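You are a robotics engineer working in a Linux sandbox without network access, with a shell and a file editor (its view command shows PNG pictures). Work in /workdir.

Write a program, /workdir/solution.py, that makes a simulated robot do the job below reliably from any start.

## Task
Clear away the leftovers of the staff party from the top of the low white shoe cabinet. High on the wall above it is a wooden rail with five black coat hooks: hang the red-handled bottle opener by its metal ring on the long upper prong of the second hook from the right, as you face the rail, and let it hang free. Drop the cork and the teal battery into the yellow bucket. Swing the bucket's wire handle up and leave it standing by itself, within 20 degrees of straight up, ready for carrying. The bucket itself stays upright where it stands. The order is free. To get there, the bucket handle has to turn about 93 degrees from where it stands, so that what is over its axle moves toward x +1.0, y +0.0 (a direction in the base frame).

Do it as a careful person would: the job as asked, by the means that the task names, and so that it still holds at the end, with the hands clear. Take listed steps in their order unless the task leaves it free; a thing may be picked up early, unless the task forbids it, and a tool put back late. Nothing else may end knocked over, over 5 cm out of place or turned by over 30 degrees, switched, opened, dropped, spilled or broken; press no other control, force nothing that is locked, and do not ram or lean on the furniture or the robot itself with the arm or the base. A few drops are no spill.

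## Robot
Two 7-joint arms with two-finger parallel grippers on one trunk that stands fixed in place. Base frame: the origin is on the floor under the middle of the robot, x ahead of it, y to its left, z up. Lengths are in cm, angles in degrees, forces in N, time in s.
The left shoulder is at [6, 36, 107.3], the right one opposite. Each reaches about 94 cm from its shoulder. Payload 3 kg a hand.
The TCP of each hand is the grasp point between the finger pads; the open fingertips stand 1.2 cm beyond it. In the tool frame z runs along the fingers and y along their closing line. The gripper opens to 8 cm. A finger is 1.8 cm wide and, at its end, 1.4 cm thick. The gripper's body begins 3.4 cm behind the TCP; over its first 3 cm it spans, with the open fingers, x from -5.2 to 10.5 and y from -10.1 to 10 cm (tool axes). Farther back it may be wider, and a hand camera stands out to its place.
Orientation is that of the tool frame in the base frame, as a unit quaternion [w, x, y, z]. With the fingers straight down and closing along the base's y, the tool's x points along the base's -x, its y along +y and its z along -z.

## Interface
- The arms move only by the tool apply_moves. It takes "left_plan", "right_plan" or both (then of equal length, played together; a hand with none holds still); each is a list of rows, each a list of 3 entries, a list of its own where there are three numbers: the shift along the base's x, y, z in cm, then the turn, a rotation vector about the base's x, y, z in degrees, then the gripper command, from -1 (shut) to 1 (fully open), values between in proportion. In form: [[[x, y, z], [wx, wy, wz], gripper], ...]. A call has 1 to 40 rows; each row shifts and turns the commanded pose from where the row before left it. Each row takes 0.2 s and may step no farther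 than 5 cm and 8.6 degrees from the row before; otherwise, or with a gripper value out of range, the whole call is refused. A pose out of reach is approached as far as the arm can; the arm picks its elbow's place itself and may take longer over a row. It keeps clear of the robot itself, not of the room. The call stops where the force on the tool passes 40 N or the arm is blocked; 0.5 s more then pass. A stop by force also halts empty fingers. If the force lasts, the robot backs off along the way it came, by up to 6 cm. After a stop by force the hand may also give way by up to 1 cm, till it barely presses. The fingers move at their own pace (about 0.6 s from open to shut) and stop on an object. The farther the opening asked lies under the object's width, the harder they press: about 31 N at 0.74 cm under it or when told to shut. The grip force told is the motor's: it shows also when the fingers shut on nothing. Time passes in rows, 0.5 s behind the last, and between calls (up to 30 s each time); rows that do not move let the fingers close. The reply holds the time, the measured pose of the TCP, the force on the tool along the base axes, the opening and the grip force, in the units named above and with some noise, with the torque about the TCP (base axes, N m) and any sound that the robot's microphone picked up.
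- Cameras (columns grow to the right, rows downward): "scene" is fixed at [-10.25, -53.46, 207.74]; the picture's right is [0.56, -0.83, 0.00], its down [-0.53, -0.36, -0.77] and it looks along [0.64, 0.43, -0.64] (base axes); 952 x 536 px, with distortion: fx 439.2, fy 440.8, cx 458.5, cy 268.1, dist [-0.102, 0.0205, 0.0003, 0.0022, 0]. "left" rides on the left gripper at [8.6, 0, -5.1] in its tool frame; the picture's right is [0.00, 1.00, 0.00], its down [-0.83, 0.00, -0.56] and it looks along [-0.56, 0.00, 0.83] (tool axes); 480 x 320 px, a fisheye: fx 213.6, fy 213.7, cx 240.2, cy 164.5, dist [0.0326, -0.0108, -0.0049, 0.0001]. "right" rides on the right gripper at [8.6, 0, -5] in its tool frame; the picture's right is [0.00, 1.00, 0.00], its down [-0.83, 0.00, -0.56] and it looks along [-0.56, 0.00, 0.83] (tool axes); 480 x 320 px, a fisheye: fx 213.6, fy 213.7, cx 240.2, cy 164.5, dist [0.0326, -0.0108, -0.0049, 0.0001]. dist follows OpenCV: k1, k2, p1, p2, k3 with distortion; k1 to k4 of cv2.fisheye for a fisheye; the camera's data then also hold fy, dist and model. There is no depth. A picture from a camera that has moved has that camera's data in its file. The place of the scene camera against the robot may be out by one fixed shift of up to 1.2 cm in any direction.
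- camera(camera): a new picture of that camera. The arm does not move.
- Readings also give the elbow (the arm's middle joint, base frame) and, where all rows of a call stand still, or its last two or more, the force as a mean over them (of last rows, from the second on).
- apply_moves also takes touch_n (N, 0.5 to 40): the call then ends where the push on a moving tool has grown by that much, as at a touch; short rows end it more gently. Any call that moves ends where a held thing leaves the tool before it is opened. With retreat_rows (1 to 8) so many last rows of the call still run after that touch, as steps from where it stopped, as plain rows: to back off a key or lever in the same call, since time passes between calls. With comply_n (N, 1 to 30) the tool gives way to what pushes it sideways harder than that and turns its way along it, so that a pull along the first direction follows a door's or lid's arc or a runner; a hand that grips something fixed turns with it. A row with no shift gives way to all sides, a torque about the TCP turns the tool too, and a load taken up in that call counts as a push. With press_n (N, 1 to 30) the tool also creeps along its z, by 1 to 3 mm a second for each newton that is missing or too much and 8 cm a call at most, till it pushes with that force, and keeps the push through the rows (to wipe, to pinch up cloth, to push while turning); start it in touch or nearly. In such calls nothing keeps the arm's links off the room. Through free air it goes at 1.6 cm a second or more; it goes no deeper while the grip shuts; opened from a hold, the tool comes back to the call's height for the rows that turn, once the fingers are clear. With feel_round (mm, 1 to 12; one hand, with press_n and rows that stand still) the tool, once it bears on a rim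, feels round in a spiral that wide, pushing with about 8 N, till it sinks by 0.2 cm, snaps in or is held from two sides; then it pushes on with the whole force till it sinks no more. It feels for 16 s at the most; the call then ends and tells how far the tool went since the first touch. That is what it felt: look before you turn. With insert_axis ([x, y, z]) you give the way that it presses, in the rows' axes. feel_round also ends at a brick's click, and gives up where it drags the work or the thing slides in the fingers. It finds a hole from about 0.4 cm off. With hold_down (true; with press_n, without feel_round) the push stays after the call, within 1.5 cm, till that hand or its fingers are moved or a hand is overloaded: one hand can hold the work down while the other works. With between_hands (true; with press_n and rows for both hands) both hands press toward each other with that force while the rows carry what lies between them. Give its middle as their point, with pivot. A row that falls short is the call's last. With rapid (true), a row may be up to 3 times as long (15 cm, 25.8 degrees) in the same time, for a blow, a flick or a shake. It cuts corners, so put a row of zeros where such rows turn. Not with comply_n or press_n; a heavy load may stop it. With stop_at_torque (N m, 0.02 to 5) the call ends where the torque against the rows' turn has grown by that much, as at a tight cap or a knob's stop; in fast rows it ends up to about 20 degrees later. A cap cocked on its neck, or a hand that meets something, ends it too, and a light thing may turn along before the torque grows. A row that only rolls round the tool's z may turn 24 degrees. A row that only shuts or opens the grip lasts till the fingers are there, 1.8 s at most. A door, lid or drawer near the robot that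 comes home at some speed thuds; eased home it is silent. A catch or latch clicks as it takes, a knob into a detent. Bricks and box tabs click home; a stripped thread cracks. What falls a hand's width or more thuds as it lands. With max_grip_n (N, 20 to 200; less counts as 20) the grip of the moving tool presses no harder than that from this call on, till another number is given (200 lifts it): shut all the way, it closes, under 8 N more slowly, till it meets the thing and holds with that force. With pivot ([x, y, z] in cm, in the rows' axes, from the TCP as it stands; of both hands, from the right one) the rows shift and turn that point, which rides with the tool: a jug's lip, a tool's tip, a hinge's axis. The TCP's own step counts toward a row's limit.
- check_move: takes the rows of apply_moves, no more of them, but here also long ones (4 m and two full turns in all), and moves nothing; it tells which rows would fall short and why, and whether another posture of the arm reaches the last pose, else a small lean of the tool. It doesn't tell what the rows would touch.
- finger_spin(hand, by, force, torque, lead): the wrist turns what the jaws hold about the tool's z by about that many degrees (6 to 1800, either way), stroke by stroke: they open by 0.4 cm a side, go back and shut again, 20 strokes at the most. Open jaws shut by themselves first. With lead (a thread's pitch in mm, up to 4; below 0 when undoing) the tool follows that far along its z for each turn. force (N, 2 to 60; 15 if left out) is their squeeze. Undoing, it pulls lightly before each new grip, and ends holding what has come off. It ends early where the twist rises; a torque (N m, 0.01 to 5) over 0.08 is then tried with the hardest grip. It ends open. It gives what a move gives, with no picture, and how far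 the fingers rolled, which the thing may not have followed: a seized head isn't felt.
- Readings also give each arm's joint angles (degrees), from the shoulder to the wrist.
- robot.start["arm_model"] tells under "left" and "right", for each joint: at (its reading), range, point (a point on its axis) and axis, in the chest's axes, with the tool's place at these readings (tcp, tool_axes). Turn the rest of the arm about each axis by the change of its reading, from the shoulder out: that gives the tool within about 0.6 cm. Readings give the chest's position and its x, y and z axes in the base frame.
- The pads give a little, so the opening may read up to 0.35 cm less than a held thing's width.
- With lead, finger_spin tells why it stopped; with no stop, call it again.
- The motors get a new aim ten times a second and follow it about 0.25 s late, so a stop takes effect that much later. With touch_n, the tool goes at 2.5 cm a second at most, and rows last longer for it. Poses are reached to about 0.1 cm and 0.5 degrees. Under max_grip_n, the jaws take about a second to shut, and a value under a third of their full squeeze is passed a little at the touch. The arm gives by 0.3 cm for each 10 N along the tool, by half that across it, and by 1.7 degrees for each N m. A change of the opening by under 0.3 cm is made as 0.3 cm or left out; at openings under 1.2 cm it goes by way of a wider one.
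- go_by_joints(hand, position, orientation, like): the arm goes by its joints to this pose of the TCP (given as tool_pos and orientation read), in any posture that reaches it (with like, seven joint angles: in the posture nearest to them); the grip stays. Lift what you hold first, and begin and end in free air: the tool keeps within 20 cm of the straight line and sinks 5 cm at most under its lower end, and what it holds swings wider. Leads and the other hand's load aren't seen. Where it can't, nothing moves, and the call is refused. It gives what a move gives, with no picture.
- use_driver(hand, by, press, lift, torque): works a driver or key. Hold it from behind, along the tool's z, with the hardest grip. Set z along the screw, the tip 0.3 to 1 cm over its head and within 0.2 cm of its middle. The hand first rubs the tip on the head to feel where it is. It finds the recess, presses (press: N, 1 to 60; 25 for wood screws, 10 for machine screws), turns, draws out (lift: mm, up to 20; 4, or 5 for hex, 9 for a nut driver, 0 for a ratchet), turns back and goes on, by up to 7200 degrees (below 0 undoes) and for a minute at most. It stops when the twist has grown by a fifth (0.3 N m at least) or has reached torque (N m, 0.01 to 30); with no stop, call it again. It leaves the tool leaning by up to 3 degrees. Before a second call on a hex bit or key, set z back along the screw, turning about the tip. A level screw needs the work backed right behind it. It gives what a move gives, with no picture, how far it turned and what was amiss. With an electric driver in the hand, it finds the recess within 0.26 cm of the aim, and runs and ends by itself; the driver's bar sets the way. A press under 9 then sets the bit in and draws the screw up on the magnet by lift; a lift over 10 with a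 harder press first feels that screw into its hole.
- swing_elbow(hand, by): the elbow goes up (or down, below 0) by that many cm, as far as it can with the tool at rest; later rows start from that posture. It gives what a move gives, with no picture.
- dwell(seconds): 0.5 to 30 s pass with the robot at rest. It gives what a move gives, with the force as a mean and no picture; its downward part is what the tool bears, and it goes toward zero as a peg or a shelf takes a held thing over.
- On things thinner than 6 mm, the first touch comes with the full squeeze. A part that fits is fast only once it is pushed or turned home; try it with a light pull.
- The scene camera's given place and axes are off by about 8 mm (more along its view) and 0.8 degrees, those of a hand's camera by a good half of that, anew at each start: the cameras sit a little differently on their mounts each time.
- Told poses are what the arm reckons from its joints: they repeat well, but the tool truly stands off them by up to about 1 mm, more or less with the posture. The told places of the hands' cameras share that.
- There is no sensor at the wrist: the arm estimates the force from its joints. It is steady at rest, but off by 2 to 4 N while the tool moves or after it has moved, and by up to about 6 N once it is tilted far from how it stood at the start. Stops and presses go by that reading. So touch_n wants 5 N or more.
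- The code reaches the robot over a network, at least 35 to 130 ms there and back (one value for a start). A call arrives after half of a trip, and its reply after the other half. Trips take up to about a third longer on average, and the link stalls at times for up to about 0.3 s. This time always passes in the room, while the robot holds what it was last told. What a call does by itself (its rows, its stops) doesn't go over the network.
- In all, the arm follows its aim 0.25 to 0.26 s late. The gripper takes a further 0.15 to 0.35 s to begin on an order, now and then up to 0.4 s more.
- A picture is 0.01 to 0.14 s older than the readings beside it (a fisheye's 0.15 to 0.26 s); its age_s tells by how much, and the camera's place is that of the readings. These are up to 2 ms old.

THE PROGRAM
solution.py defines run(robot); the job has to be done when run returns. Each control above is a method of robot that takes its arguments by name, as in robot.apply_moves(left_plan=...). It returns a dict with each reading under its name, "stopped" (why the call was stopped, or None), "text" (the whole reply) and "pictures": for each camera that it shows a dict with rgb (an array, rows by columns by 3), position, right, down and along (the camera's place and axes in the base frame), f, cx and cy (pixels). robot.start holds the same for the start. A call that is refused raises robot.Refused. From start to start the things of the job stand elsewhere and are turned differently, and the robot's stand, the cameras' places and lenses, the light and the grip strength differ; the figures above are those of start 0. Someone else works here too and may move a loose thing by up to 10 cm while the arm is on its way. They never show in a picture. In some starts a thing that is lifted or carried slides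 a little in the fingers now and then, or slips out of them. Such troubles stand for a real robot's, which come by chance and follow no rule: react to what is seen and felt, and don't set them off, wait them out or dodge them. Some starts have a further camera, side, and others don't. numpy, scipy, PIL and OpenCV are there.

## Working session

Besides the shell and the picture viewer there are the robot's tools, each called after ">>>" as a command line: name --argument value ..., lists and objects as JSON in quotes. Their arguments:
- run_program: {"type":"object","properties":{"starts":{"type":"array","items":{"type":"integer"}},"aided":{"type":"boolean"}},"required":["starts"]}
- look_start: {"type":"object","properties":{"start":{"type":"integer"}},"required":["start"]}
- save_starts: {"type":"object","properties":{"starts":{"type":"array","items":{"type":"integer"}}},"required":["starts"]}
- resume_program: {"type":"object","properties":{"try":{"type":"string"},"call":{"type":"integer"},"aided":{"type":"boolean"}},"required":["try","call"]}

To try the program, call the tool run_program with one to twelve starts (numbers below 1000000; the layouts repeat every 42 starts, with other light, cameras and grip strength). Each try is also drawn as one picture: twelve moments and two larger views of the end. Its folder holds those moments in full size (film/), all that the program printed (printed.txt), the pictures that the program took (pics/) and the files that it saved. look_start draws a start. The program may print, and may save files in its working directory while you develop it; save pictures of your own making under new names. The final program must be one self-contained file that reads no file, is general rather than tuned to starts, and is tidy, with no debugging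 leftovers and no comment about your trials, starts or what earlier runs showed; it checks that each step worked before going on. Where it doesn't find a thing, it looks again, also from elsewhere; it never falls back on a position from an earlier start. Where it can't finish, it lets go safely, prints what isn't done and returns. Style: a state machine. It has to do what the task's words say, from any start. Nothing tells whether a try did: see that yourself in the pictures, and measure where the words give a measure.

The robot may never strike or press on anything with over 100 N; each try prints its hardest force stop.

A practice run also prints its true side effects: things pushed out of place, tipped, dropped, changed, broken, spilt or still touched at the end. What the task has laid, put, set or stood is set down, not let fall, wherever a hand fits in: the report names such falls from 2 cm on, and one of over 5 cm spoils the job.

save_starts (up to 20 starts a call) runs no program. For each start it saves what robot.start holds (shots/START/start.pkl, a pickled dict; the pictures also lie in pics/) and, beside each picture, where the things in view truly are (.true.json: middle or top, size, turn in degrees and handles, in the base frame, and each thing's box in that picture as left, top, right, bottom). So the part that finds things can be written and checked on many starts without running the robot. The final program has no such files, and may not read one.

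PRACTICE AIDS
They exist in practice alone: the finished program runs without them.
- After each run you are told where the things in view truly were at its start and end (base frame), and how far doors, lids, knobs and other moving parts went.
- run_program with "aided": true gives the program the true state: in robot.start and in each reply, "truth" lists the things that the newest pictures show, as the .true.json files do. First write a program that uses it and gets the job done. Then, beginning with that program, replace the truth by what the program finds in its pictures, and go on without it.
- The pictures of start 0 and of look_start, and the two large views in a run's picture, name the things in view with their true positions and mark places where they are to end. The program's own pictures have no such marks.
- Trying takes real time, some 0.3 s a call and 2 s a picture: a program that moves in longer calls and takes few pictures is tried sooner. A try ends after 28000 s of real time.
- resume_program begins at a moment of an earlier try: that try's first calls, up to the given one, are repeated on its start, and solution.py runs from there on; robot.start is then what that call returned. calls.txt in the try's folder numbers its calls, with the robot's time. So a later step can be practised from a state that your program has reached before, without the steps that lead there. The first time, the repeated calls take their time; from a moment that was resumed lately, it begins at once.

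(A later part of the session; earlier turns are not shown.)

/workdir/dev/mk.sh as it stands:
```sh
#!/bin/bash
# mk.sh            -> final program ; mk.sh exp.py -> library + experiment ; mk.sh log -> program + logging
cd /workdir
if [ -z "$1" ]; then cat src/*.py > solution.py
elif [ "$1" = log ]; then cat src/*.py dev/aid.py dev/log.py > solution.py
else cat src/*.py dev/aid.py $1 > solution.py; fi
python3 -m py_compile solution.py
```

```bash
cd /workdir && cat src/f_plans.py
```

```text
# ---------------------------------------------------------------- families of poses
# Each is a function from values to poses and their costs, with the values' low and high ends.

DOWN = np.diag([-1.0, 1.0, -1.0])       # fingers down, closing along y, camera toward -x
GRASP_OPENING = 4.6


def tool_axes(yaw, lean, pitch):
    """Fingers down, camera toward yaw; pitch tips them that way, lean tilts their closing line."""
    return turn(UP, yaw + 180) @ turn([1, 0, 0], lean) @ turn([0, 1, 0], pitch) @ DOWN


def cylinder_grasps(thing):
    """Grasps on the cork or the battery, standing or lying."""
    radius, length = CYLINDERS[thing.name]
    standing = abs(thing.along[2]) > 0.7

    def make(values):
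        yaw, lean, pitch, depth, short = values.T
        cost = (lean / 14) ** 2 + (pitch / 50) ** 2 + (short / 0.6) ** 2
        if standing:
            point = thing.centre + (length / 2 - depth)[:, None] * UP
            cost += np.maximum(0, 1.5 + radius * np.abs(np.radians(lean)) - depth) ** 2 * 1.5
        else:
            yaw = bearing(thing.along) + 180 * (yaw > 0)
            point = thing.centre + (depth - 1.2)[:, None] * thing.along + 0.3 * UP
            cost += (depth - 1.2) ** 2
        rot = tool_axes(yaw, lean, pitch)
        return point - short[:, None] * rot[:, :, 2], rot, cost

    return make, (-180, -22, -65, 0.4, 0), (180, 22, 65, 2.0, 0.8)


def opener_grasps(thing, ranges, weight):
    """Grasps on the opener's handle: flip, lean, pitch, place along it, height over its axis."""

    def make(values):
        flip, lean, pitch, along, lift = values.T
        rot = tool_axes(bearing(thing.along) + 180 * (flip > 0), lean, pitch)
        point = thing.centre + along[:, None] * thing.along + lift[:, None] * UP
        return point, rot, (lean / 10) ** 2 + (lift / 0.7) ** 2 + weight(pitch, along)

    return (make, *np.array(ranges).T)


def any_opener_grasp(thing):
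    return opener_grasps(thing, [(-1, 1), (-15, 15), (-45, 45), (-4.5, -0.5), (0.2, 0.85)],
                         lambda pitch, along: (pitch / 35) ** 2 + ((along + 2.5) / 2.5) ** 2)


def hanging_grasp(thing):
    """The ring stands out ahead of the fingers, before the hand's camera."""
    return opener_grasps(thing, [(-1, -1), (-3, 3), (30, 38), (-4.6, -4.2), (0.5, 0.8)],
                         lambda pitch, along: ((pitch - 34) / 5) ** 2)


def laying_places(room, rest, held, shoulder):
    """Poses that put a thing, held like this, on a free part of the cabinet as it rested before."""

    def make(values):
        u, v, spin = values.T
        axes = turn(UP, spin) @ rest.axes
        centre = room.place(np.column_stack([u, v, np.full_like(u, rest.centre[2])]))
        points = centre[:, None] + np.linspace(-7, 7, 5)[:, None] * axes[:, None, :, 0]
        cramped = np.maximum(0, 1 - room.distance(points, ("cabinet",)).min(1) / 8)
        far = np.linalg.norm((centre - shoulder)[:, :2], axis=1) / 62
        rot = axes @ held.axes.T
        return centre - rot @ held.centre, rot, 20 * cramped ** 2 + far ** 4 + 100 * ~room.on_top(points, -3).all(1)

    return make, (-CABINET[0], -CABINET[1] / 2, -180), (0, CABINET[1] / 2, 180)


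def dropping_places(room):
    """Poses in or over the bucket's mouth; the deeper and the nearer to its middle the better."""

    def make(values):
        yaw, lean, pitch, side, off, depth = values.T
        p = room.bucket + off[:, None] * heading(side) + (RIM_HEIGHT - depth)[:, None] * UP
        return p, tool_axes(yaw, lean, pitch), (off / 6) ** 2 + ((9 - depth) / 7) ** 2 + (pitch / 60) ** 2

    return make, (-180, -20, -60, -180, 0, -3), (180, 20, 60, 180, 8, 9)


def threading_poses(room, ring_at, held):
    """Poses that bring the held opener's ring to a point of the prong, across it."""

    def make(values):
        yaw, rise, roll = values.T
        axes = turn(UP, room.yaw + yaw) @ turn([0, 1, 0], -rise) @ turn([1, 0, 0], roll)
        rot = axes @ held.axes.T
        askew = np.degrees(np.arccos(axes[:, :, 2] @ prong_way(room)))
        cost = (askew / 14) ** 2 + (yaw / 25) ** 2 + ((rise - 55) / 10) ** 2
        return ring_at - rot @ (held.centre + RING * held.along), rot, cost

    return make, (-40, 35, -35), (40, 66, 35)


def dragging_poses(thing):
    """Poses that set the shut fingers' lowest edge on the opener's handle."""

    def make(values):
        yaw, lean, pitch, along = values.T
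        rot = tool_axes(yaw, lean, pitch)
        edge = 1.2 * rot[:, :, 2] - 0.9 * np.clip(rot[:, 2:, 0] / 0.15, -1, 1) * rot[:, :, 0]
        point = thing.centre + along[:, None] * thing.along + np.interp(along, *np.transpose(HANDLE))[:, None] * UP
        return point - edge, rot, (lean / 6) ** 2 + (pitch / 45) ** 2 + ((along + 2) / 2.5) ** 2

    return make, (-180, -10, -50, -6.2), (180, 10, 50, 1.5)


def swinging_poses(room, angles, values):
    """Poses in which the flat side of the shut fingers bears on the handle's grip at these angles."""
    first_pitch, last_pitch, yaw, flip = np.transpose(values)
    pitch = first_pitch + np.clip(1 - angles / BAIL_REST, 0, 1) * (last_pitch - first_pitch)
    rot = tool_axes(bearing(-room.bail_way), 0 * pitch, 90 - pitch)
    # Until they are over the rim, the fingertips may pass the grip by little only.
    beyond = np.interp(pitch, (20, 50), (0.75, 1.6)) + np.interp(angles, (55, 70), (1.0, 0.0))
    beyond = np.minimum(beyond, 1.6) - 1.2 * np.abs(np.sin(np.radians(yaw)))
    tip = room.bail_point(angles) - 2.0 * rot[..., 0] + beyond[..., None] * rot[..., 2]
    rot = rot @ turn([1, 0, 0], yaw) @ turn(UP, 180.0 * (flip > 0))
    return tip - 1.2 * rot[..., 2], rot


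def swings(room, first_angle):
    """Ways to swing the handle up, each given by its first pose."""

    def make(values):
        cost = ((values[:, :3] - [28, 70, 0]) / [18, 18, 18]) ** 2
        return (*swinging_poses(room, np.full(len(values), first_angle), values), cost.sum(1))

    return make, (5, 50, -40, -1), (58, 95, 40, 1)


def prong_way(room):
    """From the prong's bend toward its tip."""
    return np.sin(np.radians(PRONG_SLOPE)) * UP - np.cos(np.radians(PRONG_SLOPE)) * room.ahead
```

```bash
cd /workdir && cat src/g_job.py; cat dev/log.py
```

```text
# ---------------------------------------------------------------- the job

class Job:
    """The state machine: each state is a method that returns the next one."""

    GOALS = {"battery": "the battery is not in the bucket", "cork": "the cork is not in the bucket",
             "opener": "the opener does not hang on its hook", "handle": "the bucket's handle does not stand up"}

    def __init__(self, robot):
        self.body = Body(robot)
        self.eyes = Eyes(self.body)
        self.room = None
        self.open = list(self.GOALS)    # what is still to do, in the order in which it is tried
        self.tries = {"battery": 9, "cork": 9, "opener": 16, "handle": 4}
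        self.goal = None
        self.plan = None                # the grasp that is being made
        self.rest = None                # the held thing as it rested on the cabinet
        self.ready = False              # whether the opener is grasped for hanging
        self.setbacks = 0               # troubles since the thing in the hand was picked up
        self.tip = self.hanger = None   # the prong's tip and the hand that goes there

    def run(self):
        state = self.orient
        while state:
            try:
                state = state()
            except Trouble as trouble:
                print("%s: %s" % (state.__name__, trouble))
                state = {self.orient: self.finish, self.recover: self.let_go, self.let_go: self.finish,
                         self.finish: None}.get(state, self.recover)
        for goal in self.open:
            print("Not done: %s." % self.GOALS[goal])

    # -- helpers

    def go(self, plan, opening):
        """Takes an empty hand to where a plan's approach begins."""
        if self.body.hand != plan.hand:
            self.body.park()
        if abs(self.body.opening[plan.hand] - opening) > 0.1:
            self.body.grip(plan.hand, opening)
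        self.body.travel(plan.hand, plan.before)

    def move(self, poses, step=2.5, **options):
        stopped = self.body.glide(self.body.hand, poses, step, **options)
        if stopped:
            raise Trouble(stopped)

    def entry(self, plan):
        """The shift from a planned pose back to where its approach begins."""
        arm = self.body.arms[plan.hand]
        return arm.pose(plan.before)[0][0] - arm.pose(plan.q)[0][0]

    def way_in(self, plan):
        """The posture from which the open fingers slide onto a grasp, or None."""
        _, closing, fingers = plan.rot.T
        up = unit(UP - closing[2] * closing)
        for way in (-fingers, unit(up - fingers), up):
            before = self.body.back_off(plan, 7 * way, GRASP_OPENING, (self.goal, "load"))
            if before is not None:
                return before
        return None

    def notice(self, pictures):
        """Updates the places of the things on the cabinet that show in the pictures."""
        for name in self.open:
            if name != "handle" and not (self.body.held and name == self.goal):
                thing = find_thing(pictures, self.room, name, self.room.things.get(name))
                if thing:
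                    self.room.things[name] = thing

    def view_bucket(self):
        """Looks into the bucket from above and updates its place."""
        picture = self.eyes.look(self.room.bucket + 8 * UP, (0, 180), (-82, 8), (42, 6))
        bucket = find_bucket([picture])
        if bucket is not None:
            self.room.bucket = bucket
        return picture

    def achieved(self):
        self.open.remove(self.goal)
        return self.choose

    # -- states: finding

    def orient(self):
        """Finds the bucket and the cabinet, turning the hands' cameras about if need be."""
        body, pictures = self.body, self.eyes.first
        homes = {hand: body.pose(hand) for hand in HANDS}
        for yaw in (25, -25, 50, -50, None):
            bucket = find_bucket(pictures)
            self.room = None if bucket is None else find_cabinet(pictures, bucket)
            if self.room or yaw is None:
                break
            pictures = []
            for hand, (p, rot) in homes.items():
                body.glide(hand, [(p + [-8, 0, -8], turn(UP, yaw) @ rot)])
                pictures.append(self.eyes.snap(hand))
                body.glide(hand, [(p, rot)])
        if self.room is None:
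            raise Trouble("the cabinet with the bucket is not to be seen")
        body.room, self.room.bucket = self.room, bucket
        self.notice(pictures)
        return self.survey

    def survey(self):
        """Measures bucket and cabinet from nearer by."""
        room = self.room
        middle = room.place([-CABINET[0] / 2, 0, TOP + 5])
        side = np.sign(room.local(room.bucket)[1])
        pictures = [self.eyes.look(middle, (side * azimuth, 25), (-55, 12), (50, 6), (0, 180))
                    for azimuth in (10, 60)]
        bucket = find_bucket(pictures)
        if bucket is not None:
            room.bucket = bucket
        measured = find_cabinet(pictures, room.bucket, room)
        if measured:
            room.settle(*measured.origin[:2], measured.yaw)
        self.notice(pictures)
        return self.choose

    def choose(self):
        """Takes up the first open goal that has tries left."""
        self.goal = next((goal for goal in self.open if self.tries[goal] > 0), None)
        if self.goal is None:
            return self.finish
        self.tries[self.goal] -= 1
        if self.goal == "handle":
            return self.swing
        return self.find_hook if self.goal == "opener" and self.tip is None else self.locate

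    def locate(self):
        """Looks for the thing where it was last, then all over the cabinet, then where it belongs."""
        room, name = self.room, self.goal
        known = room.things.get(name)
        side = np.sign(room.local(room.bucket)[1])
        places = [room.place([-CABINET[0] / 2, side * v, TOP]) for v in (-24, -6, 33)]
        for place, distance in [(known.centre, 26)] * bool(known) + [(place, 40) for place in places]:
            towards = 0 if distance == 26 else 50 * np.sign((room.bucket - place) @ room.left)
            first = self.eyes.look(place, (towards, 45), (-58, 14), (distance, 5))
            thing = find_thing([first], room, name, known)
            if thing:
                azimuth = (bearing(thing.centre - first.position) - room.yaw + 180) % 360 - 180
                second = self.eyes.look(thing.centre, (azimuth + side * 65, 40), (-58, 14), (24, 5))
                thing = find_thing([first, second], room, name)
            if thing:
                self.notice([first, second])
                room.things[name] = thing
                return self.reach
        room.things.pop(name, None)
        self.tries[name] -= 2
        return self.check_hook if name == "opener" else self.check_bucket

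    def find_hook(self):
        """Counts the hooks from below, then takes the bearings of the second prong from the right."""
        room, eyes = self.room, self.eyes
        shift = self.body.random.uniform(-6, 6, 2) * (self.tries["opener"] < 15)
        picture = eyes.look(room.place([-8, shift[0], 168 + shift[1]]), (0, 15), (30, 8), (38, 6), (180, 15))
        row = row_of_five(prong_tips(picture, room), room)
        if row is None:
            raise Trouble("the five hooks are not to be seen")
        tip, sights = row[1], []
        hand = min(HANDS, key=lambda hand: np.linalg.norm(self.body.arms[hand].shoulder - tip))
        for azimuth in (0, -35, 35):
            picture = eyes.look(tip, (azimuth + shift[0], 18), (35, 10), (19, 5), (180, 25), hand)
            tips = prong_tips(picture, room)
            sights += [(picture.position, seen) for seen in tips if np.linalg.norm(seen - tip) < 2.5][:1]
        if len(sights) < 3 or crossing(sights)[1] > 0.2:
            raise Trouble("the bearings of the prong do not agree")
        self.tip, self.hanger = crossing(sights)[0], hand
        return self.locate

    # -- states: picking up

    def best_grasp(self, thing):
        """A family of grasps on the thing and the best plan in it (None if there is none)."""
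        rules = {"approach": self.way_in, "opening": GRASP_OPENING, "skip": (thing.name,)}
        if thing.name != "opener":
            return cylinder_grasps, self.body.search_both(*cylinder_grasps(thing), **rules)
        plan = self.body.search(self.hanger, *hanging_grasp(thing), **rules)
        if plan:
            return hanging_grasp, plan
        return any_opener_grasp, self.body.search_both(*any_opener_grasp(thing), **rules)

    def reach(self):
        """Goes before the thing and looks at it once more, until it lies where it was expected."""
        body, room, name = self.body, self.room, self.goal
        for _ in range(4):
            thing = room.things[name]
            family, plan = self.best_grasp(thing)
            if plan is None:
                return self.drag if name == "opener" else self.put_off
            self.go(plan, GRASP_OPENING)
            seen = find_thing([self.eyes.snap(plan.hand)], room, name, thing)
            if seen is None:
                raise Trouble("the %s is no longer where it was" % name)
            room.things[name], self.ready = seen, family is hanging_grasp
            moved = np.linalg.norm(seen.centre - thing.centre) + 5 * np.linalg.norm(seen.along - thing.along)
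            p, rot, _ = family(seen)[0](plan.values[None])
            path = line(p[0] + self.entry(plan), rot[0], -self.entry(plan))
            if moved < 1.5 and body.trace(plan.hand, plan.before, path, GRASP_OPENING, (name,), 0.3) is not None:
                self.plan = plan._replace(p=p[0], rot=rot[0])
                return self.grasp
            if moved < 0.35:
                self.plan = plan
                return self.grasp
        raise Trouble("the %s does not keep its place" % name)

    def grasp(self):
        """Shuts the fingers on the thing and lifts it."""
        body, plan, name = self.body, self.plan, self.goal
        outside = (plan.p + self.entry(plan), plan.rot)
        self.move([outside])
        touched = body.glide(plan.hand, [(plan.p, plan.rot)], 1.0, touch_n=8)
        if touched or not 1.4 < body.grip(plan.hand, 0) < 3.0:
            body.grip(plan.hand, GRASP_OPENING)
            self.move([outside])
            raise Trouble("the fingers missed the %s" % name)
        self.rest, self.setbacks = self.room.things.pop(name), 0
        body.held = self.rest.seen_from(*body.pose(plan.hand))
        body.held.centre[1] *= name == "opener"
        self.move([(plan.p + 0.7 * UP, plan.rot), outside], 1.5)
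        return self.carry_on()

    def carry_on(self):
        if self.goal != "opener":
            return self.drop
        return self.hang if self.ready else self.lay_down

    def put_off(self):
        """Leaves a thing that cannot be grasped now until the others are out of its way."""
        self.open.remove(self.goal)
        self.open.insert(len(self.open) - ("handle" in self.open), self.goal)
        self.tries[self.goal] -= 1
        return self.choose

    def drag(self):
        """Presses the shut fingers on an opener that lies too far off and draws it nearer."""
        body, thing = self.body, self.room.things["opener"]

        def pull(plan):
            return 6 * unit((body.arms[plan.hand].shoulder - plan.p) * [1, 1, 0])

        def approach(plan):
            if self.room.on_top(thing.centre + pull(plan), -6) and body.back_off(plan, pull(plan), 0, ("opener",)) is not None:
                return body.back_off(plan, 4 * UP, 0, ("opener",))
            return None

        plan = body.search_both(*dragging_poses(thing), approach, opening=0, skip=("opener",))
        if plan is None:
            return self.put_off
        self.go(plan, 0)
        if body.glide(plan.hand, [(plan.p - 0.8 * UP, plan.rot)], 0.4, touch_n=7):
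            p, rot = body.pose(plan.hand)
            self.move([(p - 0.15 * UP, rot), (p - 0.15 * UP + pull(plan), rot)], 0.5)
            thing.centre = thing.centre + pull(plan)
        body.shift(plan.hand, 5 * UP)
        body.grip(plan.hand, GRASP_OPENING)
        return self.choose

    def lay_down(self):
        """Puts the thing back on the cabinet; the opener so that it can be grasped for hanging."""
        body, room, hand = self.body, self.room, self.body.hand
        rules, plan = {"skip": ("load",), "need": 0.4, "want": 1.2}, None

        def approach(plan):
            return body.back_off(plan, 5 * UP, skip=("load",))

        if self.goal == "opener":
            p, rot, _ = hanging_grasp(self.rest)[0](np.array([[-1, 0, 34, -4.4, 0.65]]))
            wanted = self.rest.seen_from(p[0], rot[0])
            shoulder = body.arms[self.hanger].shoulder

            def can_lay(next_grasp):
                nonlocal plan
                make = laying_places(room, self.rest, body.held, shoulder)[0]
                if self.way_in(next_grasp) is not None:
                    plan = body.search(hand, make, next_grasp.values, next_grasp.values, approach, count=1, **rules)
                return plan and plan.before

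            body.search(self.hanger, *laying_places(room, self.rest, wanted, shoulder), can_lay,
                        opening=GRASP_OPENING, skip=("load",))
        plan = plan or body.search(hand, *laying_places(room, self.rest, body.held, body.arms[hand].shoulder),
                                   approach, **rules)
        if plan is None:
            raise Trouble("no place to lay the %s down" % self.goal)
        body.travel(hand, plan.before)
        self.move([(plan.p + 1.5 * UP, plan.rot)], 1.0, touch_n=7)
        body.glide(hand, [(plan.p - 0.6 * UP, plan.rot)], 0.25, touch_n=6)
        room.things[self.goal] = body.held.moved(*body.pose(hand))
        body.held = None
        body.grip(hand, GRASP_OPENING)
        body.shift(hand, 6 * UP)
        return self.choose

    # -- states: the bucket

    def drop(self):
        """Lowers the thing into the bucket and lets it go there."""
        body, room, hand = self.body, self.room, self.body.hand

        def approach(plan):
            return body.back_off(plan, (plan.values[-1] + 8) * UP, skip=("hollow",), need=1.0)

        for _ in range(3):
            plan = body.search(hand, *dropping_places(room), approach, skip=("hollow",), need=1.4, want=3.0)
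            if plan is None:
                raise Trouble("the bucket is out of reach")
            body.travel(hand, plan.before)
            bucket = find_bucket([self.eyes.snap(hand)])
            if bucket is not None and np.linalg.norm(bucket - room.bucket) < 1.3:
                break
            self.view_bucket()
        if body.width(hand) < 1.0:
            raise Trouble("the %s has slipped out" % self.goal)
        self.move([(plan.p, plan.rot)], 1.0, touch_n=8)
        body.held = None
        body.grip(hand, 6)
        self.move([(plan.p + self.entry(plan), plan.rot)])
        return self.check_bucket

    def check_bucket(self):
        """Looks whether the thing lies in the bucket."""
        if shows_in_bucket(self.view_bucket(), self.room, self.goal):
            return self.achieved()
        picture = self.eyes.look(self.room.bucket, (0, 180), (-84, 6), (33, 4))
        if shows_in_bucket(picture, self.room, self.goal):
            return self.achieved()
        raise Trouble("the %s does not show in the bucket" % self.goal)

    def swing(self):
        """Pushes the handle's grip from below along its arc until it stands straight up."""
        body, room = self.body, self.room
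        room.bail_angle, angles = BAIL_REST, np.r_[100:-1:-4.0, -1.0]
        front = self.eyes.look(room.bail_point(BAIL_REST), (0, 60), (-35, 20), (32, 6))
        bucket = find_bucket([front, self.view_bucket()])
        room.bucket = room.bucket if bucket is None else bucket
        seen = find_bail(front, room, bearing(room.bail_way) + np.arange(-45, 46), [BAIL_REST])
        if seen is None:
            raise Trouble("the handle's grip does not show on the near side")
        room.bail_way = heading(seen[0])

        def arc(plan, angles):
            return list(zip(*swinging_poses(room, angles, np.tile(plan.values, (len(angles), 1)))))

        def approach(plan):
            if body.trace(plan.hand, plan.q, arc(plan, angles[1:]), 0, ("bail", "hollow"), 0.0) is None:
                return None
            return body.back_off(plan, 4 * room.bail_way, 0, ("bail",))

        plan = body.search_both(*swings(room, angles[0]), approach, opening=0, skip=("bail",), need=0.2, want=0.6)
        if plan is None:
            raise Trouble("the handle is out of reach")
        self.go(plan, 0)
        self.move(arc(plan, angles), 0.6)
        room.bail_angle = 0.0
        p, rot = arc(plan, np.array([9.0]))[0]
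        self.move([(p, rot), (p + 6 * unit(room.bail_way - rot[:, 2]), rot)], 0.8)
        return self.check_handle

    def check_handle(self):
        """Measures from above how the handle stands, once it has had time to fall."""
        room = self.room
        self.body.grip(self.body.hand, 8)
        self.body.call(self.body.robot.dwell, seconds=3)
        for azimuth in (0, 90):
            picture = self.eyes.look(room.bail_point(0), (azimuth, 180), (-84, 6), (22, 5))
            bucket = find_bucket([picture])
            room.bucket = room.bucket if bucket is None else bucket
            seen = find_bail(picture, room, [bearing(room.bail_way)], np.arange(-40, 41))
            if seen and abs(seen[1]) < 14:
                return self.achieved()
        raise Trouble("the handle has not stayed up")

    # -- states: the hook

    def hang(self):
        """Threads the ring onto the prong, and lets go once a light pull shows that it is on."""
        body, room, hand = self.body, self.room, self.body.hand
        way = prong_way(room)
        seat = self.tip - 3.3 * way
        for _ in range(4):
            expected = body.held
            plan = body.search(hand, *threading_poses(room, seat, expected),
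                               lambda plan: body.back_off(plan, 9 * way, skip=("load",)), skip=("load",))
            if plan is None:
                return self.lay_down
            body.travel(hand, plan.before)
            held = find_held_opener(self.eyes.snap(hand), *body.pose(hand), expected)
            if held is None:
                raise Trouble("the opener does not show in the fingers")
            body.held = held
            if np.linalg.norm(held.ring() - expected.ring()) < 0.8:
                break
        p = seat - plan.rot @ held.ring()
        outside = (p + 8 * way, plan.rot)
        self.move([(p + 5.5 * way, plan.rot)], 1.0)
        body.glide(hand, [(p, plan.rot)], 0.5, touch_n=7)
        reached = body.pose(hand)[0]
        if np.linalg.norm(reached - p) < 1.0:
            pull = -plan.rot @ held.along
            caught = body.shift(hand, 2.0 * pull, 0.2, touch_n=5.5)
            if caught and body.width(hand) > 1.0 and (body.pose(hand)[0] - reached) @ pull < 1.7:
                body.held = None
                body.grip(hand, 5.5)
                body.shift(hand, -8 * plan.rot[:, 2], 1.5)
                return self.check_hook
            body.glide(hand, [(reached, plan.rot)], 0.5)
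        self.move([outside], 0.5)
        raise Trouble("the ring did not go onto the prong")

    def check_hook(self):
        """Looks whether the opener hangs from the upper prong."""
        for azimuth in (0, 25):
            picture = self.eyes.look(self.tip - 8 * UP, (azimuth, 20), (0, 25), (25, 6))
            if shows_on_hook(picture, self.room, self.tip):
                return self.achieved()
        raise Trouble("the opener does not show on the hook")

    # -- states: troubles and the end

    def recover(self):
        """Goes on with a thing that is still held; else gets the hand free for a new try."""
        body, hand = self.body, self.body.hand
        body.call(body.robot.dwell, seconds=2)
        if body.held and body.width(hand) > 1.0:
            self.setbacks += 1
            if self.setbacks > 5:
                return self.let_go
            return self.carry_on() if self.setbacks <= 3 else self.lay_down
        if body.held:
            self.room.things[self.goal], body.held = self.rest, None
        if hand:
            body.grip(hand, max(body.opening[hand], GRASP_OPENING))
        return self.choose

    def let_go(self):
        """Lowers a thing that can be brought nowhere until it touches, and opens the fingers."""
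        body = self.body
        if body.held:
            p, rot = body.pose(body.hand)
            body.glide(body.hand, [(p * [1, 1, 0] + TOP * UP, rot)], 0.5, touch_n=7)
            body.held = None
            body.grip(body.hand, GRASP_OPENING)
            body.shift(body.hand, 6 * UP)
        return self.choose

    def finish(self):
        self.body.park()
        return None


def run(robot):
    Job(robot).run()

# ---- development logging (not part of the final program)
import time as _time, functools as _ft
_T={}
def _tr(name):
    return _T.get({'opener':'bottle opener'}.get(name,name))
_call=Body.call
def _call2(self,control,**a):
    s=_call(self,control,**a); t=self.readings.get('truth')
    if t is not None and self.readings.get('pictures') and 'camera' in a:
        t=t['things'] if isinstance(t,dict) else t
        _T.update({x['name']:x for x in t})
    _n[0]+=1
    if s: print('      stop:',s[:110],self.force(self.hand or 'right'))
    return s
_n=[0]; Body.call=_call2
def _wrap(name):
    f=getattr(Job,name)
    @_ft.wraps(f)
    def g(self):
        print('[%d|%.0fs|cpu %.0f] %s %s %s'%(_n[0],self.body.readings['clock'],_time.process_time(),name,self.goal,self.body.hand),flush=True)
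        r=f(self)
        if name in('orient','survey') and 'bucket' in _T:
            tr=truth_room({**truth(self.body),**_T}); print('      room err',tr.local(self.room.origin)[:2],'%.1f'%(self.room.yaw-tr.yaw),list(self.room.things))
        if name=='find_hook': print('      tip',self.room.local(self.tip),self.tip,self.hanger)
        return r
    setattr(Job,name,g)
for _k in('orient survey locate find_hook reach grasp put_off drag lay_down drop check_bucket swing check_handle hang check_hook recover let_go finish rake').split():
    if hasattr(Job,_k): _wrap(_k)
_ft0=find_thing
def find_thing(pictures,room,name,expected=None):
    t=_ft0(pictures,room,name,expected); tr=_tr(name)
    if t is None: print('      see',name,'None (%d)'%len(pictures))
    elif tr: print('      see',name,len(pictures),'err',(t.centre-tr['centre']),'%.0f'%((bearing(t.along)-tr['yaw']+180)%360-180) if name=='opener' else 'up %.1f'%t.along[2])
    else: print('      see',name,len(pictures),t.centre,t.along)
    return t
_fb0=find_bucket
def find_bucket(pictures,*a):
    b=_fb0(pictures,*a); tr=_tr('bucket')
    print('      bucket',len(pictures),b if b is None or not tr else ('err',(b-tr['centre'])[:2])); return b
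_fl0=find_bail
def find_bail(*a):
    b=_fl0(*a); print('      bail',b and np.array(b),_T.get('bucket handle',{}).get('now')); return b
_fh0=find_held_opener
def find_held_opener(pic,p,rot,ex):
    t=_fh0(pic,p,rot,ex); tr=_tr('opener')
    print('      held',t and t.ring(),'was',ex.ring(),t and tr and (t.moved(p,rot).centre-tr['centre'])); return t
_s0=Body.search
def _s1(self,hand,make,*a,**k):
    pl=_s0(self,hand,make,*a,**k); n=make.__qualname__.split('.')[0]
    if k.get('count')!=1 and(n!='Eyes' or pl is None or pl.cost>6): print('      plan',n,hand,pl and('%.1f'%pl.cost,pl.values.round(1).tolist(),np.degrees(pl.q).round().astype(int).tolist()))
    return pl
Body.search=_s1
_run=run
def run(robot):
    t=robot.start.get('truth')
    if t: _T.update({x['name']:x for x in(t['things'] if isinstance(t,dict) else t)})
    _run(robot); print('END calls',_n[0],'cpu %.0f'%_time.process_time())
```

```bash
cd /workdir && dev/mk.sh log && head -30 runs/011_start0/printed.txt; cat dev/aid.py; ls runs/011_start0
```

```text
[0|0s|cpu 1] orient None None
      bucket 2 ('err', array([0.58, 0.07]))
      see battery 2 err [ 0.5  -0.05  0.  ] up 1.0
      see cork 2 err [ 0.26 -0.    0.05] up 1.0
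      see opener 2 err [ 0.17 -0.12 -0.37] 0
      room err [0.59 0.32] 0.0 ['battery', 'cork', 'opener']
[0|0s|cpu 2] survey None None
      bucket 2 ('err', array([0.91, 0.34]))
      see battery 2 err [0.32 0.04 0.  ] up 1.0
      see cork 2 err [0.14 0.11 0.05] up 1.0
      see opener 2 err [ 0.29  0.07 -0.37] -0
      room err [0.91 0.59] -0.0 ['battery', 'cork', 'opener']
[7|11s|cpu 4] locate battery right
      see battery 1 err [-0.03 -0.01  0.  ] up 1.0
      see battery 2 err [ 0.01 -0.02  0.  ] up 1.0
      see battery 2 err [ 0.01 -0.02  0.  ] up 1.0
      see cork 2 err [-0.08  0.07  0.05] up 1.0
      see opener 2 err [ 0.05 -0.   -0.37] -0
[14|21s|cpu 6] reach battery right
      plan cylinder_grasps right ('0.1', [-140.6, 0.8, 2.5, 1.5, 0.0], [11, 76, 4, 82, -11, 25, -18])
      see battery 1 err [ 0.04 -0.08  0.  ] up 1.0
      plan cylinder_grasps right ('0.2', [-146.3, 0.2, -15.8, 1.5, 0.0], [18, 76, 4, 93, -9, -4, -7])
      see battery 1 err [-0.08 -0.07  0.  ] up 1.0
[23|34s|cpu 8] grasp battery right
[27|42s|cpu 8] drop battery right
      plan dropping_places right ('0.7', [180.0, 10.0, 1.1, 55.1, 1.3, 4.1], [28, 72, 6, 57, 4, 48, 27])
      bucket 1 ('err', array([-0.01,  0.1 ]))
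[37|62s|cpu 10] check_bucket battery right
      bucket 1 ('err', array([-0.09,  0.12]))
[40|66s|cpu 11] locate cork right

np.set_printoptions(precision=2,suppress=True,linewidth=200)
def truth(b,reply=None):
    r=reply or b.robot.start
    t=r['truth']; t=t['things'] if isinstance(t,dict) and 'things' in t else t
    return {x['name']:x for x in t}
def truth_room(T):
    c=np.array(T['bucket']['centre'])*[1,1,0]; yaw=T['bucket']['yaw']+90; o=c+turn(UP,yaw)@[14,-15.5,0]
    r=Room(o[0],o[1],yaw); r.bucket=c+[0,0,50]
    for n in('cork','battery'):
        if n in T: r.things[n]=Thing(n,T[n]['centre'],frame(np.array([1.,0,0]),UP))
    t=T['bottle opener']; r.things['opener']=Thing('opener',t['centre'],turn(UP,t['yaw']))
    return r
def say(b,h,tag=''):
    p,R=b.pose(h); print(tag,'t',b.readings['clock'],'p',p,'loc',b.room.local(p),'z',R[:,2],'F',b.force(h),'w',b.width(h),'q',np.degrees(b.joints(h)).round(),b.readings['stopped'])
def snap(b,c,names=()):
    r=b.robot.camera(camera=c); T=truth(b,r)
    for n in names:
        if n in T: print('   TRUTH',n,{k:v for k,v in T[n].items() if k in('centre','yaw','tilt','now','size','foot_top_z')})
    return T
DOWN=np.diag([-1.,1,-1])
def goto(b,h,p,R,skip=()):
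    i,q,c=b.rate(h,np.array([p],float),np.array([R]),np.zeros(1),skip=skip); b.travel(h,q[0],skip)
calls.txt
film
film.png
pics
printed.txt
solution.py
```

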